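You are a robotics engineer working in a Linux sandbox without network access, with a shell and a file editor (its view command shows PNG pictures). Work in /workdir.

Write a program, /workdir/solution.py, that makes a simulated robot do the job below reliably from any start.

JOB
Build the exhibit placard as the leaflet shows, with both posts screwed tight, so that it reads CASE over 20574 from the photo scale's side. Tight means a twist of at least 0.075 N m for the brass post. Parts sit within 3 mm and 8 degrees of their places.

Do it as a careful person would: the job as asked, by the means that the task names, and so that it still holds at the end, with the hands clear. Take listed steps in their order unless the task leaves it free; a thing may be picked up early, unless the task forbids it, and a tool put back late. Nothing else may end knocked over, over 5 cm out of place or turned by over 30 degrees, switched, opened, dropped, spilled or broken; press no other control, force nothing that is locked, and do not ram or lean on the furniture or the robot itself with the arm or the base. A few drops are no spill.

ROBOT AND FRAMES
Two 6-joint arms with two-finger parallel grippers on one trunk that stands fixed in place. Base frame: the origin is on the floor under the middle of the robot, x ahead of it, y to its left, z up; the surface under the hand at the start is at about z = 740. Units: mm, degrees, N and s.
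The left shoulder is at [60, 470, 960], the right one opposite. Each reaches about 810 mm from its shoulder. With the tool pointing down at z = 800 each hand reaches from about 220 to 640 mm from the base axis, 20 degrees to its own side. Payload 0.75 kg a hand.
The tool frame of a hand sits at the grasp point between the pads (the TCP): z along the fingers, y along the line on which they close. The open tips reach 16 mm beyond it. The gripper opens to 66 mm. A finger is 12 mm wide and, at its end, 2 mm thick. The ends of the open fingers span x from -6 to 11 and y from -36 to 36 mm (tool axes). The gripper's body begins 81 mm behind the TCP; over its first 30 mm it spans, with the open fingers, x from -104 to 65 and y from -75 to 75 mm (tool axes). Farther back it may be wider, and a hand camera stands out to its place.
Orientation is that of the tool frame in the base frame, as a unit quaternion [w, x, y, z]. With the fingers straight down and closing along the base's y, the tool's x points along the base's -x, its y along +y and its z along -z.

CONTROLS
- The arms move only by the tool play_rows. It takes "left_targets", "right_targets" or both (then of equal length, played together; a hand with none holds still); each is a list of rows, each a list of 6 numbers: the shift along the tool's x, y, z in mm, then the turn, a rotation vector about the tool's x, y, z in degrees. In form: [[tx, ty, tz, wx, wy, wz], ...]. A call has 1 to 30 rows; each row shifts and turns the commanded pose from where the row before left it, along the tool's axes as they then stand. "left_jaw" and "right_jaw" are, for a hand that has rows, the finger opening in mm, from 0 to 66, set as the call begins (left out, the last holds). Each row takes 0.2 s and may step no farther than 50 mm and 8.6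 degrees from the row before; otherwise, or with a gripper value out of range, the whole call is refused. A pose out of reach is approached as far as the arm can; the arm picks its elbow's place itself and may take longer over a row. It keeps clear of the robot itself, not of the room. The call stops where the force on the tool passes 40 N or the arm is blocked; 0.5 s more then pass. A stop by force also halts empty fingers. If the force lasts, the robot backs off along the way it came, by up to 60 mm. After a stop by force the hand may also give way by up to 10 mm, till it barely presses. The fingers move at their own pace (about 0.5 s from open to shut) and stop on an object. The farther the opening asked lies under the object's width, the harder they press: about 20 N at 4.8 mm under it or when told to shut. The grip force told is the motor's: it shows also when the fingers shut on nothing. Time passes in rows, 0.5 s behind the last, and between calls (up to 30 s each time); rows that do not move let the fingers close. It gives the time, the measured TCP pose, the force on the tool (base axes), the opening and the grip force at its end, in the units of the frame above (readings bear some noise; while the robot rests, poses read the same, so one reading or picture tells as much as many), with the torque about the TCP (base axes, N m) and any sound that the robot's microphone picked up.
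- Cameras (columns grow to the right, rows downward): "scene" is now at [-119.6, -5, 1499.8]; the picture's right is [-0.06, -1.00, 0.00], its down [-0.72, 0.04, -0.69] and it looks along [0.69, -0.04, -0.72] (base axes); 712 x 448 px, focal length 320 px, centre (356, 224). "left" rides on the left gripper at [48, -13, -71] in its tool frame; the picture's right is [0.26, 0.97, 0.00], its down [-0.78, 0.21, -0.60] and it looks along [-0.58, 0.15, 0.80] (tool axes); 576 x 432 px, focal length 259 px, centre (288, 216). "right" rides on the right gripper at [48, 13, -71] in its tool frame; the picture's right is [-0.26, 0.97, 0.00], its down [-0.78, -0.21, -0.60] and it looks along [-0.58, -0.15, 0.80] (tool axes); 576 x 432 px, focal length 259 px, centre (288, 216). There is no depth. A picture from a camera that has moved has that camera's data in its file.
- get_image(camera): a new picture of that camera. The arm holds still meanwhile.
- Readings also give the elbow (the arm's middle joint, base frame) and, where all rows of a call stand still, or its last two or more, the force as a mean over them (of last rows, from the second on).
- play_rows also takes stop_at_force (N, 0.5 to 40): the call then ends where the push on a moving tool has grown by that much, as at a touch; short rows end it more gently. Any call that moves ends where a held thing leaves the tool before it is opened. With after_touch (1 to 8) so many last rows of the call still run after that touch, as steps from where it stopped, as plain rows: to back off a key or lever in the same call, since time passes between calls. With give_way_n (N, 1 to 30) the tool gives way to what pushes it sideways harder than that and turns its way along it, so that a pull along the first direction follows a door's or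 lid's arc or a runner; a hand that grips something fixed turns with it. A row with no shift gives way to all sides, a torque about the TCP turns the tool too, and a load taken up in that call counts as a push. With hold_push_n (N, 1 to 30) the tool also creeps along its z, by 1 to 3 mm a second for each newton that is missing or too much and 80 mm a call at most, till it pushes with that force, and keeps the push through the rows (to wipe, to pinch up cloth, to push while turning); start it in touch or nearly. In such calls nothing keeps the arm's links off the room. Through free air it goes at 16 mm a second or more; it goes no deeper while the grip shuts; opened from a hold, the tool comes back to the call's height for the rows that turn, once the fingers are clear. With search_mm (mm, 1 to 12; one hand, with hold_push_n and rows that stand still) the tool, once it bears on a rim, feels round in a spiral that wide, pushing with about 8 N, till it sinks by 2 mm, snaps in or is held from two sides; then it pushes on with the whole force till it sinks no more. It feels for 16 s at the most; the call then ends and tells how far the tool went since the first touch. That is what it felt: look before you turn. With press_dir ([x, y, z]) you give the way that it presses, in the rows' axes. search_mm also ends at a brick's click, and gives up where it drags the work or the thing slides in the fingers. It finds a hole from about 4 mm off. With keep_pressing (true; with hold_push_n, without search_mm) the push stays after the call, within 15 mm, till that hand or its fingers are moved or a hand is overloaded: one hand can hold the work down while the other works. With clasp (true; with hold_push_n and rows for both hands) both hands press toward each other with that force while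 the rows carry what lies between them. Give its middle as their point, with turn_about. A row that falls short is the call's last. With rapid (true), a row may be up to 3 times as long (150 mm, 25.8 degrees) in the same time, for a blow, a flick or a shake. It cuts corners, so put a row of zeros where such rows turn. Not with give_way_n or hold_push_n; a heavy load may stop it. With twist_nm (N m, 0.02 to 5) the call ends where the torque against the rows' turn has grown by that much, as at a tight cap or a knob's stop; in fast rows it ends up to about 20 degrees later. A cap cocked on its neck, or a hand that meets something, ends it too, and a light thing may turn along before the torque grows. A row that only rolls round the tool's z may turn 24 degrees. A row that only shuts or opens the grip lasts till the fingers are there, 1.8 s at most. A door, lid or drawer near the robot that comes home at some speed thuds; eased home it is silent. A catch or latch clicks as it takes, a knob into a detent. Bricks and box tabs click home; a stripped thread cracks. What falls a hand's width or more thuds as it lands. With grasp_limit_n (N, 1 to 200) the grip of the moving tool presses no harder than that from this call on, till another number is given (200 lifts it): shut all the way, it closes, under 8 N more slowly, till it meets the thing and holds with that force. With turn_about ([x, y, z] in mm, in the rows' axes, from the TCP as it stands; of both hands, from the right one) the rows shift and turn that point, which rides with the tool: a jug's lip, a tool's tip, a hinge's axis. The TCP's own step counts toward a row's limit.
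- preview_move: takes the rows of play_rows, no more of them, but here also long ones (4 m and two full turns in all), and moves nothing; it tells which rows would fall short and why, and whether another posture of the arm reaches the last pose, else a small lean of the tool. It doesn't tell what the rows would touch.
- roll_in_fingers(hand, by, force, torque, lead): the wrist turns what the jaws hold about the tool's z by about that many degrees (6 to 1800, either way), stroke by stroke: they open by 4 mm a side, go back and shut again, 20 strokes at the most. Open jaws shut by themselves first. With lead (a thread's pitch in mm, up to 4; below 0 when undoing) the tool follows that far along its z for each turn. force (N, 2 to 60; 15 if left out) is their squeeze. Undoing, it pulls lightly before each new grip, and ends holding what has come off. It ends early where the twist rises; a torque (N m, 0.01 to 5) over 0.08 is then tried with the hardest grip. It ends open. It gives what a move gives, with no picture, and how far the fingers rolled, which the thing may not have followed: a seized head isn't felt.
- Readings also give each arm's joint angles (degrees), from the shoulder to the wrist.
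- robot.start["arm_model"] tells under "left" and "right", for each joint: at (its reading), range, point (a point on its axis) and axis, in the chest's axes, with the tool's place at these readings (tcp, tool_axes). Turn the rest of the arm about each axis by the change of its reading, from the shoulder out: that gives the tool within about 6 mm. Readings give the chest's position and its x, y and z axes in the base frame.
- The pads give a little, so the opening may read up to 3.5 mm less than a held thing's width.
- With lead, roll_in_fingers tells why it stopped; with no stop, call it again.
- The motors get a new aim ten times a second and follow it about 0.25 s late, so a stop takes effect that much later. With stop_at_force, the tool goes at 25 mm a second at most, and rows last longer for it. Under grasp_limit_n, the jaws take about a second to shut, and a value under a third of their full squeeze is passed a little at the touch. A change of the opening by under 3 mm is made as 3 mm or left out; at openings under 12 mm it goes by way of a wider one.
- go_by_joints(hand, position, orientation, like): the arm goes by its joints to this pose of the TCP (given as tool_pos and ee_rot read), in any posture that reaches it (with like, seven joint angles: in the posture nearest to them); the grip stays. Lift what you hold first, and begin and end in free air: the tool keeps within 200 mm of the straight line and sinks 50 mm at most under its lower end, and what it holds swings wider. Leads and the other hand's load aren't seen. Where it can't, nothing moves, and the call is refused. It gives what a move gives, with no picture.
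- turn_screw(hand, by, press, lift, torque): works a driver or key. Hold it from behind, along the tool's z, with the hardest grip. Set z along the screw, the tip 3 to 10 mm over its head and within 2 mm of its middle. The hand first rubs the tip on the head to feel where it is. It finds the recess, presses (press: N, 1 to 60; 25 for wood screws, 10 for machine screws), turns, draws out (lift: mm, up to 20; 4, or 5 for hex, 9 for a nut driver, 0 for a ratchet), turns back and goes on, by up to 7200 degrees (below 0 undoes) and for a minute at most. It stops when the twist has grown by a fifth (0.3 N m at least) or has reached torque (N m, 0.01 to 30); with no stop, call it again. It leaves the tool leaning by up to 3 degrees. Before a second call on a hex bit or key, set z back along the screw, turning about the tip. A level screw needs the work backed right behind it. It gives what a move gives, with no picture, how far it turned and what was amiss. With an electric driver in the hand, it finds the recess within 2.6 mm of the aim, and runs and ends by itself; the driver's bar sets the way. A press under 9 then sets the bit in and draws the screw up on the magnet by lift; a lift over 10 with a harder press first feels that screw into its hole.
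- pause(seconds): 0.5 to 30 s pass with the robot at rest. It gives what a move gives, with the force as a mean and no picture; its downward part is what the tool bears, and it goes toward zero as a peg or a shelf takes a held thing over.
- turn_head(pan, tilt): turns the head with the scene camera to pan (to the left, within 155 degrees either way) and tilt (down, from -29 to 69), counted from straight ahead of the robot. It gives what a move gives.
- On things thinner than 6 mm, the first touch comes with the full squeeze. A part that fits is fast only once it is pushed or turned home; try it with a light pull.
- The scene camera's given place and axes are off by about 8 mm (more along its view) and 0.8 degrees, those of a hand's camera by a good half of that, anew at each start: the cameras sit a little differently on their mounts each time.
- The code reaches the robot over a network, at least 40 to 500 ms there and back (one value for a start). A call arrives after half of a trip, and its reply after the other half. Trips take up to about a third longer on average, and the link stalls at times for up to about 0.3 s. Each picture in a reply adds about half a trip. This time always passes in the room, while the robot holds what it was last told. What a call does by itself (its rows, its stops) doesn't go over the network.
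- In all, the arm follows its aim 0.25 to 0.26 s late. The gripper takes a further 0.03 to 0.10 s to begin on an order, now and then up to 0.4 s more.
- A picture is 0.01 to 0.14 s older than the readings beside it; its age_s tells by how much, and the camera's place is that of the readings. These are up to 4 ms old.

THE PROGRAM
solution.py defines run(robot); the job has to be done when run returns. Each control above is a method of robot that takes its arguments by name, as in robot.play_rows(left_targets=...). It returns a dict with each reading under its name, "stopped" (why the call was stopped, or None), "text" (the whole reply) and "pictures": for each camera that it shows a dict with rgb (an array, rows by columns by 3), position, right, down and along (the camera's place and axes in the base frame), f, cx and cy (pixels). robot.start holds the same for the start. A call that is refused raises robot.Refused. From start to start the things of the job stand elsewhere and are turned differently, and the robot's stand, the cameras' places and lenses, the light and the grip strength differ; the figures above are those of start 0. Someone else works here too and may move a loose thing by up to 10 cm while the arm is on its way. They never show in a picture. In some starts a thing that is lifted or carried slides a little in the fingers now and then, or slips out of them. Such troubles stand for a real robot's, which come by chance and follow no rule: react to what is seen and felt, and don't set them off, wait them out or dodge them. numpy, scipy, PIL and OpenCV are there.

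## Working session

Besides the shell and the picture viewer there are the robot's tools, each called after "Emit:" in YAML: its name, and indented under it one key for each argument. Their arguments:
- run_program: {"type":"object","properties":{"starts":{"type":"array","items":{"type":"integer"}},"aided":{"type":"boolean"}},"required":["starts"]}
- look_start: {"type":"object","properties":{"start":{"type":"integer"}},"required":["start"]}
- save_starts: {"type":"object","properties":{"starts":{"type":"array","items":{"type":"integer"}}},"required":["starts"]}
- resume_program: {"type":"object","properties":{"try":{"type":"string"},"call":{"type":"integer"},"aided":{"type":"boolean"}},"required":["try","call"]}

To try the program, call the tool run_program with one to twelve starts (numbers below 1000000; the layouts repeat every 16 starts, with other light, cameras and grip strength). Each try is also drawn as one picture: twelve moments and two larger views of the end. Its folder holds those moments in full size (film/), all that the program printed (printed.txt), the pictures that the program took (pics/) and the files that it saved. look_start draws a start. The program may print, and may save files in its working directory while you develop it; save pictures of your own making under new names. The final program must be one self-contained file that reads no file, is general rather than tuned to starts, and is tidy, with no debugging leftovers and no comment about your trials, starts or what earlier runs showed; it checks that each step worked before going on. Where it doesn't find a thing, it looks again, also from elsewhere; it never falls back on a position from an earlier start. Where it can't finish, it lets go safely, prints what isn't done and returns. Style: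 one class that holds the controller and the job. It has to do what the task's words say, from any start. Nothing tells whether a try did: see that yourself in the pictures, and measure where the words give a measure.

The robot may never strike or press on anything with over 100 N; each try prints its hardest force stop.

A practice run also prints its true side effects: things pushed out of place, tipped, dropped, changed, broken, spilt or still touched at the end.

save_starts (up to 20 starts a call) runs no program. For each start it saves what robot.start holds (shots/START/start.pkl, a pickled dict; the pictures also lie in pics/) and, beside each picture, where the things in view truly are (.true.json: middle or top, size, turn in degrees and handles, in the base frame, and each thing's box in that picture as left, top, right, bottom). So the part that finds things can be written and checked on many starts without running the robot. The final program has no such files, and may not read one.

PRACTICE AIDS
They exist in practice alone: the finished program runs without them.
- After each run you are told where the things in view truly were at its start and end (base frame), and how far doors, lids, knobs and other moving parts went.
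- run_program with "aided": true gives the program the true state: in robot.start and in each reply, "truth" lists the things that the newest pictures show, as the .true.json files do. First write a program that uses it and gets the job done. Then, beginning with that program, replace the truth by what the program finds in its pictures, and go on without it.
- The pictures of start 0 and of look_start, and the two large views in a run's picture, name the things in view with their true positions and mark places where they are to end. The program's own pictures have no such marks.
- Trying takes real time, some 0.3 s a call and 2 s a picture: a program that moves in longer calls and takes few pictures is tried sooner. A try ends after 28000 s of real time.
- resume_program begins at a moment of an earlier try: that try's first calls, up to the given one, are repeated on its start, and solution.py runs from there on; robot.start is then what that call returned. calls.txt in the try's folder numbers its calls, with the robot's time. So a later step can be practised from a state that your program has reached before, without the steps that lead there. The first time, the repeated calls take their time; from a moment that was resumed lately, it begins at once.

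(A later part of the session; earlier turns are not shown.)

```bash
cd /workdir && ls src dev runs | head -100 && wc src/* && cat src/a_head.py src/b_parts.py
```

```text
dev:
a3.py
base1.py
base2.py
brief.sh
build.py
calls.py
cmdq.py
col.py
crop.py
devlib.py
disc.py
disc2.py
disc3.py
e1.py
e10.py
e11.py
e12.py
e13.py
e2.py
e3.py
e4.py
e5.py
e6.py
e7.py
e8.py
e9.py
fing0.py
fing1.py
fits1.pkl
fits2.pkl
fric.py
gl.py
kin.pkl
kin1.py
kin2.py
kin3.py
lay.py
lf.py
none.py
offdrop.py
offplan.py
path.py
pecks.py
prof.py
rect.py
rectfit.py
sagfit.py
sagfit2.py
sheet.py
show.py
slide.py
sol.py
sub.py
t1.py
t2.py
t3.py
util.py
vis0.py
xlib.py

runs:
002_start1
003_start0
004_start0
005_start0
005_start12
005_start3
005_start6
006_start0
006_start3
007_start3
008_start0
009_start0
010_start0
010_start12
010_start7
011_start12
011_start13
012_start13
013_start0
013_start12
014_start0
014_start12
014_start7
015_start0
015_start3
015_start7
015_start8
016_start0
016_start10
016_start15
016_start2
016_start7
016_start8
017_start0
017_start10
017_start15
017_start2
019_start1
   285   1756  11871 src/a_head.py
   187   1383   9150 src/b_parts.py
   180   1233   9240 src/c_pictures.py
   415   2804  24089 src/d_state.py
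    80    458   3990 src/e_motion.py
   121    817   6987 src/f_travel.py
   112    762   6486 src/f_u_survey.py
   121    962   7853 src/g_plan.py
   170   1016   8826 src/h_handle.py
   354   2162  19249 src/j_steps.py
  2025  13353 107741 total
"""Builds the exhibit placard with two arms, in the order of the leaflet.

Lengths are in mm and angles in degrees. A pose is a 4x4 matrix, and most helpers also take
stacks of poses. A part's frame sits in the middle of its foot, with x along it, z up and its
front toward -y.
"""
import itertools
from types import SimpleNamespace as Record

import cv2
import numpy as np
from scipy.spatial.transform import Rotation

X, Y, Z = np.eye(3)
RAD = np.pi / 180


# ---------------------------------------------------------------- poses and boxes

def pose(rotation=np.eye(3), place=(0, 0, 0)):
    rotation, place = np.asarray(rotation, float), np.asarray(place, float)
    T = np.zeros(np.broadcast_shapes(rotation.shape[:-2], place.shape[:-1]) + (4, 4))
    T[..., :3, :3], T[..., :3, 3], T[..., 3, 3] = rotation, place, 1
    return T


def shift(x=0, y=0, z=0):
    return pose(place=np.stack(np.broadcast_arrays(x, y, z), -1))


def turn(axis, angle):
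    angle = np.asarray(angle, float)[..., None, None] * RAD
    cross = np.cross(np.eye(3), axis)
    return pose(np.eye(3) + np.sin(angle) * cross + (1 - np.cos(angle)) * cross @ cross)


def inv(T):
    back = np.swapaxes(T[..., :3, :3], -1, -2)
    return pose(back, -(back @ T[..., :3, 3:])[..., 0])


def apply(T, points):
    """Points (k, 3), or one point, seen from the frame in which T is given."""
    points = np.asarray(points, float)
    if points.ndim == 1:
        return T[..., :3, :3] @ points + T[..., :3, 3]
    return points @ np.swapaxes(T[..., :3, :3], -1, -2) + T[..., None, :3, 3]


def twist(v):
    """The pose for a shift and a rotation vector."""
    v = np.asarray(v, float)
    return pose(Rotation.from_rotvec(v[..., 3:] * RAD).as_matrix(), v[..., :3])


def untwist(T):
    return np.concatenate([T[..., :3, 3], Rotation.from_matrix(T[..., :3, :3]).as_rotvec() / RAD], -1)


def adjoint(T):
    """Carries a small twist from the frame T into the frame in which T is given."""
    R = T[:3, :3]
    return np.block([[R, RAD * np.cross(np.eye(3), T[:3, 3]) @ R], [np.zeros((3, 3)), R]])


def between(A, B, shares):
    """Poses on the straight way from A to B."""
    return A @ twist(np.multiply.outer(shares, untwist(inv(A) @ B)))


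def norm(v):
    return np.sqrt(np.sum(np.square(v), -1))


def unit(v):
    return v / (norm(v)[..., None] + 1e-9)


def heading(T):
    return np.arctan2(T[1, 0], T[0, 0]) / RAD


def tilt(T):
    """The angle between a pose's z and the vertical."""
    return np.arccos(np.clip(T[..., 2, 2], -1, 1)) / RAD


def grid(*values):
    """All combinations of the values, as one array for each argument."""
    return [g.ravel() for g in np.meshgrid(*values, indexing="ij")]


def boxes(*spans):
    """Frames and half sizes of boxes, each given as x0, x1, y0, y1, z0, z1."""
    spans = np.array(spans, float).reshape(-1, 3, 2)
    return pose(place=spans.mean(2)), abs(spans[..., 1] - spans[..., 0]) / 2


def moved(T, solid):
    return T @ solid[0], solid[1]


def joined(solids):
    solids = list(solids) + [boxes()]
    return np.concatenate([s[0] for s in solids]), np.concatenate([s[1] for s in solids])


def clearance(frames, halves, solid, enough=40.):
    """The least gap, up to `enough`, between each set of moving boxes (n, k) and the solid."""
    least = np.full(len(frames), enough)
    for frame, half in zip(*solid):
        centres = (frames[..., :3, 3] - frame[:3, 3]) @ frame[:3, :3]
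        n, k = np.nonzero(norm(np.maximum(abs(centres) - half, 0)) - norm(halves) < least[:, None])
        if not len(n):
            continue
        t, own = centres[n, k], halves[k]
        R = frame[:3, :3].T @ frames[n, k, :3, :3]
        size = abs(R)
        gap = np.maximum((abs(t) - half - np.einsum("nij,nj->ni", size, own)).max(1),
                         (abs(np.einsum("ni,nij->nj", t, R)) - own - half @ size).max(1))
        a, b = [1, 2, 0], [2, 0, 1]
        across = (abs(t[:, b, None] * R[:, a] - t[:, a, None] * R[:, b])
                  - half[a, None] * size[:, b] - half[b, None] * size[:, a]
                  - own[:, None, a] * size[:, :, b] - own[:, None, b] * size[:, :, a])
        across = np.where(size < .99, across / np.sqrt(np.maximum(1 - R * R, .01)), -1e3)
        np.minimum.at(least, n, np.maximum(gap, across.max((1, 2))))
    return least


def hidden(eye, points, solid, margin=0.):
    """Which points have one of the solid's boxes between them and the eye."""
    back = inv(solid[0])
    start = apply(back, eye)[:, None]
    way = apply(back, points) - start
    way = np.where(abs(way) < 1e-6, 1e-6, way)
    reach = (solid[1] + margin)[:, None] * np.sign(way)
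    enters, leaves = ((-reach - start) / way).max(2), ((reach - start) / way).min(2)
    return ((enters < leaves) & (enters > 0) & (enters < 1)).any(0)


# ---------------------------------------------------------------- the arms

HANDS = ("left", "right")
SIDE = {"left": 1, "right": -1}
OTHER = {"left": "right", "right": "left"}
DOWN = turn(Y, 180)
UPPER_ARM, FOREARM, WRIST = np.hypot(59.55, 300), 300, 199.74
ELBOW_KINK = np.arctan2(59.55, 300) / RAD
LINKS = ((Z, np.eye(4)), (Y, shift(59.55, 0, 300) @ turn(Y, -90)), (Y, shift(FOREARM)),
         (X, np.eye(4)), (Y, np.eye(4)), (X, shift(WRIST) @ turn(Y, 90)))
JOINT_RANGE = np.array([[-110, -60, 29, -130, 14, -166], [110, 67.5, 150, 130, 120, 166]])
TRIM_LIMIT = np.array([.5, .9, .8, 1, 1, 1])
OPEN = 66
PAD = np.array([3., 0, 6])
FINGER_CORNERS = np.array([[8.47, .42, 18.06], [-1.26, .05, 16.31], [15.93, 19.55, -22], [-20.85, 5.47, -37]])
FINGER_KNUCKLE = np.array([[25, 3, -36], [31, 5, -46], [25, 24, -37], [30, 27, -46], [19, 3, -28]])
FOREARM_BOX = boxes((-20, 330, -35, 35, -35, 35))


def link_frames(q):
    """The frames that the six joints turn, then the tool's, all from the shoulder."""
    T, frames = np.eye(4), []
    for (axis, link), angle in zip(LINKS, np.moveaxis(np.asarray(q, float), -1, 0)):
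        frames.append(T @ turn(axis, angle))
        T = frames[-1] @ link
    return frames + [T]


def forward(q):
    return link_frames(q)[-1]


def joint_slopes(q):
    """The twist of the tool, in its own frame, for a degree of each joint."""
    frames = link_frames(q)
    return np.array([adjoint(inv(frames[-1]) @ frame)[:, 3:] @ axis for frame, (axis, _) in zip(frames, LINKS)]).T


def inverse(T):
    """Joint angles for a tool pose given from the shoulder; a pose too far gets a straight arm."""
    wrist = T[..., :3, 3] - WRIST * T[..., :3, 2]
    far = np.clip(norm(wrist), 60, UPPER_ARM + FOREARM - 1e-6)
    swing = np.arctan2(wrist[..., 1], wrist[..., 0]) / RAD
    bend = np.arccos((far ** 2 - UPPER_ARM ** 2 - FOREARM ** 2) / (2 * UPPER_ARM * FOREARM)) / RAD
    lift = (np.arctan2(norm(wrist[..., :2]), wrist[..., 2])
            - np.arccos((UPPER_ARM ** 2 + far ** 2 - FOREARM ** 2) / (2 * UPPER_ARM * far))) / RAD
    rest = inv(turn(Z, swing) @ turn(Y, lift + bend - 90)) @ T @ turn(Y, -90)
    return np.stack([swing, lift - ELBOW_KINK, bend + ELBOW_KINK,
                     np.arctan2(rest[..., 1, 0], -rest[..., 2, 0]) / RAD,
                     np.arccos(np.clip(rest[..., 0, 0], -1, 1)) / RAD,
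                     np.arctan2(rest[..., 0, 1], rest[..., 0, 2]) / RAD], -1)


def joint_room(q):
    """How far the joints are from the nearest end of their working range."""
    return np.minimum(q - JOINT_RANGE[0], JOINT_RANGE[1] - q).min(-1)


def joint_give(q):
    """How far each joint sags under the arm's weight, and how far a command must lead it before it moves."""
    frames = link_frames(q)
    weights = apply(frames[6], -120 * Z), frames[4][:3, 3], frames[2][:3, 3]
    levers = np.array([np.cross(weights - frame[:3, 3], -Z) @ frame[:3, :3] @ axis / 100
                       for frame, (axis, _) in zip(frames, LINKS)])
    load = (levers * [[0, 0, 0], [.5, .25, .4], [.6, .4, 0], [1, 0, 0], [1, 0, 0], [0, 0, 0]]).sum(1)
    return ([0, .1, 0, 0, .1, 0] + load * [0, .25, .17, .65, .3, 0],
            [.22, .12, .34, .1, .1, .22] + abs(load) * [0, .14, .02, 0, 0, 0])


def gripper_boxes(hand, gap):
    """Boxes round the fingers, the palm and the camera in the tool's frame, for each opening."""
    steps = ((-3, 10, 5, 8, 17), (-6, 13, 10, -2, 8), (-10, 16, 15, -12, -2), (-15, 21, 22, -26, -12),
             (-24, 31, 29, -75, -26))
    fingers = [(x0, x1, 0, s * thick, z0, z1) for x0, x1, thick, z0, z1 in steps for s in (-1, 1)]
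    palm = [(-16, 35, -76, 76, -101, -75), (28, 68, -SIDE[hand], -25 * SIDE[hand], -93, -68),
            (-50, 50, -60, 60, -125, -81), (-80, -50, -46, 46, -145, -87), (-109, -80, -30, 30, -145, -93),
            (-42, 42, -42, 42, -235, -125)]
    spread = np.multiply.outer(gap, [-.5, .5] * len(steps) + [0] * len(palm))
    return moved(shift(y=spread), boxes(*fingers, *palm))


# ---------------------------------------------------------------- edge models

# Each edge has a tint: a mix of log colours that is larger inside it than outside. A grey edge may
# show by either of two mixes, as the thing can be in light or in shade.
BLUE, DARK, GOLD, WHITE, GREY = range(5)
MIXES = np.array([[-.8, 0, .8], [-.3, -.3, -.3], [0, 1, -1], [0, 0, .8]], np.float32)
TINTS = MIXES[[[BLUE, BLUE], [DARK, DARK], [GOLD, GOLD], [WHITE, WHITE], [WHITE, BLUE]]]


def edge_points(points, along, tint, face=(0, 0, 0), next_face=(0, 0, 0), radius=0.):
    """Rows of point, direction, the two faces' normals, tint and rounding.

    An edge shows where just one of its faces is turned to the eye; one without faces always shows.
    """
    columns = [np.broadcast_to(c, points.shape) for c in (points, along, face, next_face)]
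    return np.c_[np.hstack(columns), np.full(len(points), tint), np.full(len(points), radius)]


def straight(a, b, tint, step, face=(0, 0, 0), next_face=(0, 0, 0), radius=0.):
    a, b = np.array(a, float), np.array(b, float)
    count = max(2, int(norm(b - a) / step))
    shares = (np.arange(count)[:, None] + 1) / (count + 1)
    return edge_points(a + shares * (b - a), unit(b - a), tint, face, next_face, radius)


def outline(span, tint, step, radius=0.):
    """The edges of a box with rounded corners, as seen against what lies behind it."""
    (frame,), (half,) = boxes(span)
    half, rows = half - radius, []
    for i, j in ((0, 1), (1, 2), (2, 0)):
        for u, v in itertools.product((-1, 1), repeat=2):
            face, next_face = u * np.eye(3)[i], v * np.eye(3)[j]
            middle, reach = frame[:3, 3] + (face + next_face) * half, np.cross(face, next_face) * half
            rows.append(straight(middle - reach, middle + reach, tint, step, face, next_face, radius))
    return np.vstack(rows)


def patch(middle, u, v, tint, step):
    """The edges of a flat rectangle with half sides u and v, which faces along u x v."""
    corners = [np.array(middle, float) + s * u + t * v for s, t in ((-1, -1), (1, -1), (1, 1), (-1, 1))]
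    return np.vstack([straight(corners[i - 1], corners[i], tint, step, unit(np.cross(u, v))) for i in range(4)])


def ring(middle, radius, tint, count, face=Z, rim=False):
    """The edge of a flat disc, or with `rim` that of a rod's end."""
    angles = np.arange(count) * 2 * np.pi / count
    out = np.c_[np.cos(angles), np.sin(angles), np.zeros(count)]
    return edge_points(np.array(middle) + radius * out, np.cross(face, out), tint, face, out * rim)


def rod(z0, z1, radius, tint, step):
    return np.vstack([straight(a * Z, b * Z, tint, step, radius=radius) for a, b in ((z0, z1), (z1, z0))])


def finger_edges(gap):
    rows = []
    for side in (-1, 1):
        tip, heel, outer, inner = (FINGER_CORNERS + Y * gap / 2) * [1, side, 1]
        for a, b in ((tip + .6 * (outer - tip), tip), (.8 * tip + .2 * heel, .25 * tip + .75 * heel),
                     (heel, heel + .9 * (inner - heel))):
            rows.append(straight(*(a, b)[::side], DARK, 1.))
    return np.vstack(rows)


# ---------------------------------------------------------------- the parts

TABLE = 740.
PLATE = 24.
ROW = 20.
PITCH = 48.
HOLE = 138.
FRAME = -29.
SLOT = 12.
STUB = 10.
SHOULDER = 50.
POST = 132.
THREAD = 4.
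SOCKET = 22.
STORED = 30.
PAIR = 30.
TILES = ("number", "letter")
BARS = ("rail", "title", "scale")
SPREAD = 20
RELEASE = 12
RELAY = 3
AWKWARD = 7
HOVER = 16
OVER_TILES = 68
TIGHT = .075
SCALE_ROLL = 28
NUDGED = np.array([7, 7, .1, .1, .1, 4])

TEXT = {"number": "20574", "letter": "CASE"}

# The table, the wall behind it and the robot's trunk. The other kits lie at the table's two ends; they
# and the area between them are given with y counted from the middle of this kit's place.
DESK = boxes((150, 1200, -1200, 1200, 0, TABLE))
ROOM = joined([DESK, boxes((850, 1200, -1200, 1200, TABLE, 2000), (-200, 140, -560, 560, 0, 910),
                           (-200, 40, -100, 100, 910, 1600))])
KITS = boxes((150, 1200, 720, 1300, TABLE, TABLE + 80), (320, 475, 615, 720, TABLE, TABLE + 25),
             (660, 1200, 670, 1300, TABLE, TABLE + 270), (150, 1200, -1300, -620, TABLE, TABLE + 50),
             (300, 480, -620, -505, TABLE, TABLE + 50), (480, 1200, -1300, -505, TABLE, TABLE + 160))
WORK_AREA = np.array([[215, -540], [790, 610]])


def base_edges():
    rows = [outline((-160, 160, -55, 55, 2.5, PLATE), BLUE, 5)]
    rows += [patch((PITCH * i, ROW, PLATE), 20.6 * X, 6.6 * Y, DARK, 3) for i in range(-2, 3)]
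    for s in (-1, 1):
        rows += [ring((s * HOLE, ROW, PLATE), 3.2, DARK, 10), ring((s * HOLE, -35, PLATE + .5), 3.7, GOLD, 10)]
        long = outline((-100, 100, FRAME + 13 * s, FRAME + 15.8 * s, PLATE, PLATE + 4), GOLD, 5)
        short = outline((101.6 * s, 104.4 * s, FRAME - 11, FRAME + 11, PLATE, PLATE + 4), GOLD, 3)
        rows += [long[abs(long[:, 3]) > .5], short[abs(short[:, 4]) > .5]]
    return np.vstack(rows)


def rail_edges():
    return np.vstack([outline((-152, 152, -12, 12, 0, 18), BLUE, 4)]
                     + [patch((PITCH * (i - 1.5), 0, 18), 20.6 * X, 6.6 * Y, DARK, 3) for i in range(4)]
                     + [ring((s * HOLE, 0, 18), 6.8, DARK, 16) for s in (-1, 1)])


def title_edges():
    """The bar's outline, its sockets, and its two labels, which don't count in a grazing view."""
    labels = np.vstack([patch((0, 11.2 * s, 18), -126 * s * X, 14.5 * Z, WHITE, 5) for s in (-1, 1)])
    labels[:, 8] = -.25
    sockets = [ring((s * HOLE, 0, 0), 6.5, DARK, 24, -Z) for s in (-1, 1)]
    return np.vstack([outline((-152, 152, -11, 11, 0, 36), BLUE, 3), labels] + sockets)


def scale_edges():
    squares = np.vstack([patch((x, 5 if i % 2 == 0 else -5, 16), 5 * X, 5 * Y, DARK, 3)
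                         for i, x in enumerate(range(-95, 100, 10))])
    rim = outline((-100, 100, -12, 12, 0, 16), GREY, 3)
    return np.vstack([rim, squares[(abs(squares[:, 4]) > .5) & (abs(squares[:, 0]) < 99)]])


def block_edges():
    slots = [patch((x, y, 16), 21 * X, 7 * Y, DARK, 6) for x in (-58, 0, 58) for y in (-62, 0, 62)]
    return np.vstack(slots + [outline((-90, 90, -80, 80, 0, 16), GOLD, 5)])


def post_edges(foot):
    """The edges of a post that shows from the height `foot` up."""
    shoulder = ring(SHOULDER * Z, 7.9, DARK, 24, rim=True)
    shoulder = edge_points(shoulder[:, :3], -shoulder[:, 3:6], DARK, shoulder[:, 9:12])
    return np.vstack([rod(SHOULDER + 8, POST - 5, 5.6, GOLD, 3), rod(foot, SHOULDER, 7.7, GOLD, 2.5), shoulder,
                      ring(POST * Z, 3.6, GOLD, 14, rim=True), ring(foot * Z, 7.8, GOLD, 40, -Z, rim=True)])


def grips(width, along, height, spins, leans, cost=0., back=0., rest=np.eye(4)):
    """Tool poses, in a part's frame, with the pads on it as it lies in a rest. A negative lean puts the camera low."""
    x, spin, lean = grid(along, spins, leans)
    poses = inv(rest) @ shift(x, 0, height) @ turn(Z, spin) @ turn(Y, lean) @ DOWN @ shift(*-PAD - back * Z)
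    return poses, np.full(len(x), width), cost + abs(x) / 25 + np.maximum(lean, 0) / 60


def lying(span, axis, angles):
    """The poses in which a box lies on the table when it is turned about an axis."""
    (frame,), (half,) = boxes(span)
    turns = turn(axis, angles)
    return shift(z=abs(turns[:, 2, :3]) @ half) @ turns @ inv(frame)


def shape(edges, solid, colour, families=(), spins=(0, 180), rests=(np.eye(4),), passes=(), depth_doubt=.002,
          nearness=(190, 250)):
    """What is known of a kind of part.

    `colour` is the least of each mix that it has over the table, and the share of it that has them.
    `spins` are the turns that leave it the same, `rests` the ways it may lie, the usual one first, and
    `passes` the rolls at which one hand may pass it to the other. `depth_doubt` tells how well one
    picture ranges it, and `nearness` how far off to look at it.
    """
    return Record(edges=edges, solid=solid, colour=np.array(colour[:4]), fill=colour[4], spins=turn(Z, spins),
                  grips=[np.concatenate(column) for column in zip(*families)], rests=np.array(rests),
                  passes=turn(X, passes), depth_doubt=depth_doubt, nearness=nearness)


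def bar_shape(edges, length, width, height, colour, pad):
    span = (-length / 2, length / 2, -width / 2, width / 2, 0, height)
    rests = lying(span, X, [0, 90, 180, 270])
    families = [grips(width, (-22, 0, 22), pad, (0, 180), range(-35, 36, 7)),
                grips(width, (-36, 36), pad, (0, 180), range(-49, 50, 7), cost=1.5)]
    families += [grips(across, (-30, 0, 30), max(up - 11, 15), (0, 180), range(-48, 49, 16), cost=2, rest=rest)
                 for rest, (across, up) in zip(rests[1:], ((height, width), (width, height), (height, width)))]
    return shape(edges, boxes(span), colour, families, rests=rests, passes=(45, 135, 225, 315))


def tile_shape(tint, colour):
    span = (-20, 20, -6, 6, 0, 50)
    standing, flat = lying(span, Y, [0, 90, 180, 270]), lying(span, X, [90, 270])
    families = [grips(12, [0], 38, (0, 180), range(-50, 51, 10)),
                grips(12, (-9, 0, 9), 43, (0, 180), range(-60, 61, 10), cost=1),
                grips(40, [0], 38, (90, 270), range(-45, 46, 15), cost=1.5, back=2),
                grips(40, [0], 36, (90, 270), (-62, -55, 55, 62), cost=1.5, back=10)]
    families += [grips(12, [0], pad, (0, 180), range(-50, 51, 25), cost=2, rest=rest)
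                 for rest, pad in zip(standing[1:], (28, 38, 28))]
    families += [grips(40, (0,), 6, (90, 270), (-20, 0, 20), cost=back / 3 - 1, back=back, rest=rest)
                 for rest in flat for back in (9, 12)]
    return shape(outline(span, tint, 2, 1.5), boxes(span), colour, families, [0], [*standing, *flat],
                 depth_doubt=.008, nearness=(130, 170))


def post_shape(foot):
    spins = range(0, 360, 15)
    families = [grips(16, [0], 45, spins, (-30, -40, -50)), grips(11, [0], POST - 14, spins, (-50, -60), cost=1)]
    if foot == STUB:
        families += [grips(16, [0], 38, spins, (-52, -62, -80, -100), cost=2, back=7)]
        families += [grips(11, [0], pad, spins, (-60, -85, -115), cost=2, back=7) for pad in (80, POST - 14)]
    solid = boxes((-6, 6, -6, 6, foot - STUB, POST), (-8, 8, -8, 8, foot, SHOULDER))
    rests = [shift(z=6), shift(z=8) @ turn(Y, 91) @ shift(z=-SHOULDER)]
    return shape(post_edges(foot), solid, BRASS, families, spins, rests, (0, 0, 30, 60), .025, (150, 200))


def leaflet_shape():
    lean = turn(X, -28)
    edges = patch(apply(lean, 149 * Z), 210 * X, apply(lean, 149 * Z), WHITE, 12)
    edges = np.vstack([edges, straight(-210 * X, 210 * X, BLUE, 6, -Y)])
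    return shape(edges, moved(lean, boxes((-210, 210, 0, 8, 0, 298))), PAPER)


def pair_shape(post):
    """Two stored posts side by side."""
    sides = [shift(x) for x in (-PAIR, PAIR)]
    edges = np.vstack([np.c_[apply(side, post.edges[:, :3]), post.edges[:, 3:]] for side in sides])
    solid = joined(moved(side, (post.solid[0][:1], post.solid[1][:1])) for side in sides)
    return shape(edges, solid, BRASS, rests=post.rests[:1])


NAVY, LABELLED = (.4, -.15, -9, -9, .7), (.2, -9, -9, -9, .7)
PAPER, CHEQUERED = (.14, -9, -9, .12, .7), (.14, -9, -9, .12, .5)
YELLOW, BRASS, WOOD = (-9, -9, .42, -9, .75), (-9, -9, .2, -9, .6), (-9, -9, .07, .08, .6)
SHAPES = {
    "base": shape(base_edges(), boxes((-160, 160, -55, 55, 0, PLATE)), NAVY, nearness=(200, 280)),
    "rail": bar_shape(rail_edges(), 304, 24, 18, NAVY, 15),
    "title": bar_shape(title_edges(), 304, 22, 36, LABELLED, 25),
    "leaflet": leaflet_shape(),
    "scale": bar_shape(scale_edges(), 200, 24, 16, CHEQUERED, 19.5),
    "block": shape(block_edges(), boxes((-90, 90, -80, 80, 0, 16)), WOOD),
    "post": post_shape(STORED),
    "letter": tile_shape(GOLD, YELLOW),
    "number": tile_shape(GREY, PAPER),
}
COUNTS = {"letter": 4, "number": 5, "post": 2}
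SCENERY = ("leaflet", "block")
BARE_POST, POST_PAIR = post_shape(STUB), pair_shape(SHAPES["post"])

# The turns that leave a tile's outline the same; and where its two glyphs are: middle, right, up and height.
FLIPS = shift(z=25) @ np.array([np.eye(4), turn(Z, 180), turn(Y, 180), turn(X, 180)]) @ shift(z=-25)
MARKS = (((0, -6, 30.5), X, Z, 29), ((0, 0, 50), X, Y, 8.6))
```

```bash
cd /workdir && cat src/e_motion.py src/f_travel.py
```

```text
    # ------------------------------------------------------------ moving

    def joints_for(self, arm, T):
        """The joint readings at which the tool truly stands at T."""
        return inverse(inv(arm.stand.value) @ T @ inv(arm.play.value)) - arm.zero.value

    def tool_at(self, arm, q):
        return arm.stand.value @ forward(q + arm.zero.value) @ arm.play.value

    def command(self, arm, targets, jaw=None, **options):
        """Plays commanded poses as rows. True if the arm went through with them."""
        rows, last = [], arm.command
        for target in targets:
            step = untwist(inv(last) @ target)
            count = int(max(norm(step[:3]) / 48, norm(step[3:]) / 8.3)) + 1
            for following in between(last, target, np.arange(1, count + 1) / count):
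                rows.append(untwist(inv(last) @ following).tolist())
                last = following
        if jaw is not None:
            options[arm.hand + "_jaw"] = float(jaw)
        for chunk in np.array_split(rows, (len(rows) + 29) // 30):
            reply = self.call("play_rows", **{arm.hand + "_targets": chunk.tolist()}, **options)
            if reply["stopped"] or "out of reach" in reply["text"]:
                arm.command, arm.way, arm.synced = self.read_tool(arm.hand), np.zeros(6), False
                return False
        arm.command = last
        return True

    def sync(self, arm):
        """Makes the robot's command known, by a short move up. The tool must be in free air."""
        if arm.synced:
            return
        T = self.within_reach(arm, shift(z=10) @ self.read_tool(arm.hand))
        x, y, z, w = Rotation.from_matrix(T[:3, :3]).as_quat()
        try:
            self.call("go_by_joints", hand=arm.hand, position=T[:3, 3].tolist(), orientation=[w, x, y, z],
                      like=self.reading[arm.hand + "_joint angles"])
        except self.robot.Refused:
            return
        arm.synced, arm.trim = not self.reading["stopped"], np.zeros(6)
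        arm.command = T if arm.synced else self.read_tool(arm.hand)

    def follow(self, arm, path, jaw=None, rest=1, free=True, **options):
        """Leads the joints through the readings in `path`, making up for their sag and friction."""
        targets, last = [], arm.q
        for q in path:
            moves = abs(q - last) > [.03, .08, .1, .15, .15, .15]
            arm.way, last = np.where(moves, np.sign(q - last), arm.way), np.where(moves, q, last)
            sag, friction = joint_give(q)
            targets.append(arm.shoulder @ forward(last + arm.way * friction - sag - arm.trim))
        done = self.command(arm, targets + targets[-1:] * rest, jaw, **options)
        if done and free:
            arm.trim = np.clip(arm.trim + (arm.q - last) * [.9, .9, .9, .6, .6, .8], -TRIM_LIMIT, TRIM_LIMIT)
        return done

    def line(self, arm, T, step=12., **options):
        """Moves the tool straight to T."""
        now = self.where(arm)
        change = untwist(inv(now) @ T)
        count = int(max(norm(change[:3]) / step, norm(change[3:]) * 4 / step)) + 1
        return self.follow(arm, self.joints_for(arm, between(now, T, np.arange(1, count + 1) / count)), **options)

    def settle(self, arm, T, point=PAD, within=.5, tries=4):
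        """Corrects the tool till a point of it lies where T would have it. Gives what is left."""
        for remaining in range(tries, -1, -1):
            error = inv(T) @ self.where(arm)
            miss = T[:3, :3] @ (apply(error, point) - point)
            left = max(norm(miss * [1, 1, .4]), norm(untwist(error)[3:]) * 1.2)
            if left < within or not remaining:
                return left
            self.line(arm, T)

    def set_jaw(self, arm, gap, rows=3):
        self.command(arm, [arm.command] * rows, gap)

    def relax(self, arm):
        """Takes the lead out of the command, so that the arm neither presses nor creeps."""
        arm.way = np.zeros(6)
        self.follow(arm, [arm.q], free=False)

    # ------------------------------------------------------------ free ways

    def obstacles(self, arms, but=()):
        """The room, the given arms and all parts but some, as boxes."""
        return joined([ROOM, self.kits, self.stand, self.unseen, self.part_solids(but), *map(self.arm_solid, arms)])

    def room(self, arm, q, gap, solid=None, enough=40.):
        """The arm's clearance for each of the joint readings q: from the solid, or loaded from all."""
        links = link_frames(q + arm.zero.value)
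        tools = (arm.stand.value @ links[-1] @ arm.play.value)[:, None]
        own = [moved(tools, gripper_boxes(arm.hand, gap)), moved(arm.stand.value @ links[2][:, None], FOREARM_BOX)]
        if solid is None:
            solid = self.obstacles([self.other(arm)], [arm.held])
            own += [moved(tools @ arm.held.link.value, arm.held.shape.solid)] if arm.held else []
        frames, halves = zip(*own)
        return clearance(np.concatenate(frames, 1), np.vstack(halves), solid, enough)

    def other(self, arm):
        return self.arms[OTHER[arm.hand]]

    def within_reach(self, arm, T, limit=594.):
        """The pose T, drawn toward the shoulder if the arm would be stretched there."""
        wrist = T[:3, 3] - WRIST * T[:3, 2] - arm.stand.value[:3, 3]
        excess = norm(wrist[:2]) - np.sqrt(max(limit ** 2 - wrist[2] ** 2, 0))
        return shift(*-unit(wrist[:2]) * max(excess, 0)) @ T

    @staticmethod
    def eased(corners, pace=1.):
        """Joint readings, one for each row, that start and stop gently at each corner."""
        path = []
        for a, b in zip(corners, corners[1:]):
            step = untwist(inv(forward(a)) @ forward(b))
            size = max(norm(step[:3]) / 26, norm(step[3:]) / 5, abs(b - a).max() / 5.5) / pace
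            if size > .02:
                count = int(size) + 2
                path.append(a + np.outer(1 - np.cos(np.arange(1, count + 1) * np.pi / count), b - a) / 2)
        return np.vstack(path) if path else corners[-1][None]

    def travel(self, arm, T, jaw=None, pace=1.):
        """Takes the tool to T on a way that keeps clear of everything known."""
        self.sync(arm)
        gap = max(arm.gap, jaw or 0)
        ends = arm.q, self.joints_for(arm, T)
        near = self.room(arm, np.array(ends), gap)

        def raised(q, height, back=0.):
            tool = shift(z=height) @ self.tool_at(arm, q)
            inward = unit(arm.stand.value[:2, 3] - tool[:2, 3])
            q = self.joints_for(arm, self.within_reach(arm, shift(*inward * back) @ tool))
            return np.clip(q, *JOINT_RANGE)

        lifts = ((0, 0), (45, 0), (90, 0), (150, 0), (210, 0), (90, 90), (180, 120), (270, 120))
        options = sorted(itertools.product(lifts, repeat=2), key=lambda pair: np.sum(pair))
        best = None
        for first, last in options:
            corners = [ends[0], raised(ends[0], *first) if first[0] else ends[0],
                       raised(ends[1], *last) if last[0] else ends[1], ends[1]]
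            path = self.eased(corners, .8)
            places = self.tool_at(arm, np.vstack([ends[0], path]))[:, :3, 3]
            gone = np.cumsum(norm(np.diff(places, axis=0)))
            wanted = np.minimum(np.minimum(near[0] + .15 * gone, near[1] + .15 * (gone[-1] - gone)) - 2, 26)
            spare = (self.room(arm, path, gap, enough=28.) - wanted).min()
            if best is None or spare > best[0]:
                best = spare, corners
            if spare >= 0:
                break
        if best[0] < -18:
            raise Setback("no free way for the %s arm" % arm.hand)
        if not self.follow(arm, self.eased(best[1], pace), jaw, rest=2):
            raise Setback("the %s arm was stopped on its way" % arm.hand)

    def park(self, arm):
        """Draws an arm back to its own side, out of the other's way and the scene camera's view."""
        rest = shift(300, 520 * SIDE[arm.hand], 1030) @ DOWN
        if norm(self.where(arm)[:3, 3] - rest[:3, 3]) > 60:
            self.travel(arm, rest, None if arm.held else OPEN)

    # ------------------------------------------------------------ looking

    def viewpoint(self, arm, point, parts, distance, elevation, sides, width, count=900):
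        """A tool pose from which that arm's camera sees most of the parts round a point, and its merit."""
        draw = self.rng.uniform
        aim = turn(X, -draw(8, 24, count)) @ turn(Y, draw(-12, 12, count))
        cameras = (shift(*point) @ turn(Z, self.rng.choice(sides, count) + draw(-width, width, count))
                   @ turn(Y, 90 - draw(*elevation, count)) @ shift(z=draw(*distance, count)) @ DOWN
                   @ turn(Z, draw(-180, 180, count)) @ aim)
        tools = cameras @ inv(arm.mount.value)
        q = self.joints_for(arm, tools)
        effort = abs(q - arm.q) @ [.012, .012, .012, .006, .008, .005] + np.maximum(tilt(tools @ DOWN) - 45, 0) / 30
        fit = np.flatnonzero(joint_room(q) > 4)
        fit = fit[np.argsort(effort[fit])[:120]]
        fit = fit[self.room(arm, q[fit], OPEN, enough=26.) > 24][:36]
        lens = Record(f=arm.view.f, centre=arm.view.centre, free=arm.view.inside, arm=arm)
        lens.free = cv2.erode((finger_mask(lens, arm.mount.value, OPEN) & lens.free).astype(np.uint8),
                              np.ones((21, 21), np.uint8)) > 0
        merit = -effort[fit]
        for part in parts:
            T = self.where(part)
            few = part.shape.edges[self.rng.permutation(len(part.shape.edges))[:160]]
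            covered = self.screened(lens, part, cameras[fit, :3, 3], apply(T, few[:, :3]))
            for i, camera in enumerate(cameras[fit]):
                points, _, normals, shown = project(lens, inv(camera) @ T, few)
                shown &= ~covered[i]
                slopes = edge_slopes(lens, inv(camera) @ T, points[shown], normals[shown]) * [1, 1, 1, .7, .7, .7]
                merit[i] += np.linalg.slogdet(np.eye(6) + slopes.T @ slopes / 8)[1] / 2 + 2 * shown.mean()
        return (tools[fit[merit.argmax()]], merit.max()) if len(fit) else (None, -np.inf)

    def look(self, point, parts, distance, elevation=(35, 85), sides=(0,), width=180, arms=None):
        """Takes a picture of the parts with the best placed empty hand, from near the given sides if it can."""
        arms = arms or [arm for arm in self.arms.values() if not arm.held]
        for more in range(4):
            ranges = np.multiply(distance, (1, 1 + .4 * more)), np.add(elevation, (-4 * more, 8 * more)).clip(15, 88)
            choices = [(*self.viewpoint(arm, point, parts, *ranges, sides, width + 35 * more), arm) for arm in arms]
            T, _, arm = max(choices, key=lambda choice: choice[1], default=[None] * 3)
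            if T is not None:
                if not any(part is self.other(arm).held for part in parts):
                    self.park(self.other(arm))
                self.travel(arm, T, OPEN)
                return self.picture(arm)
        return None
```

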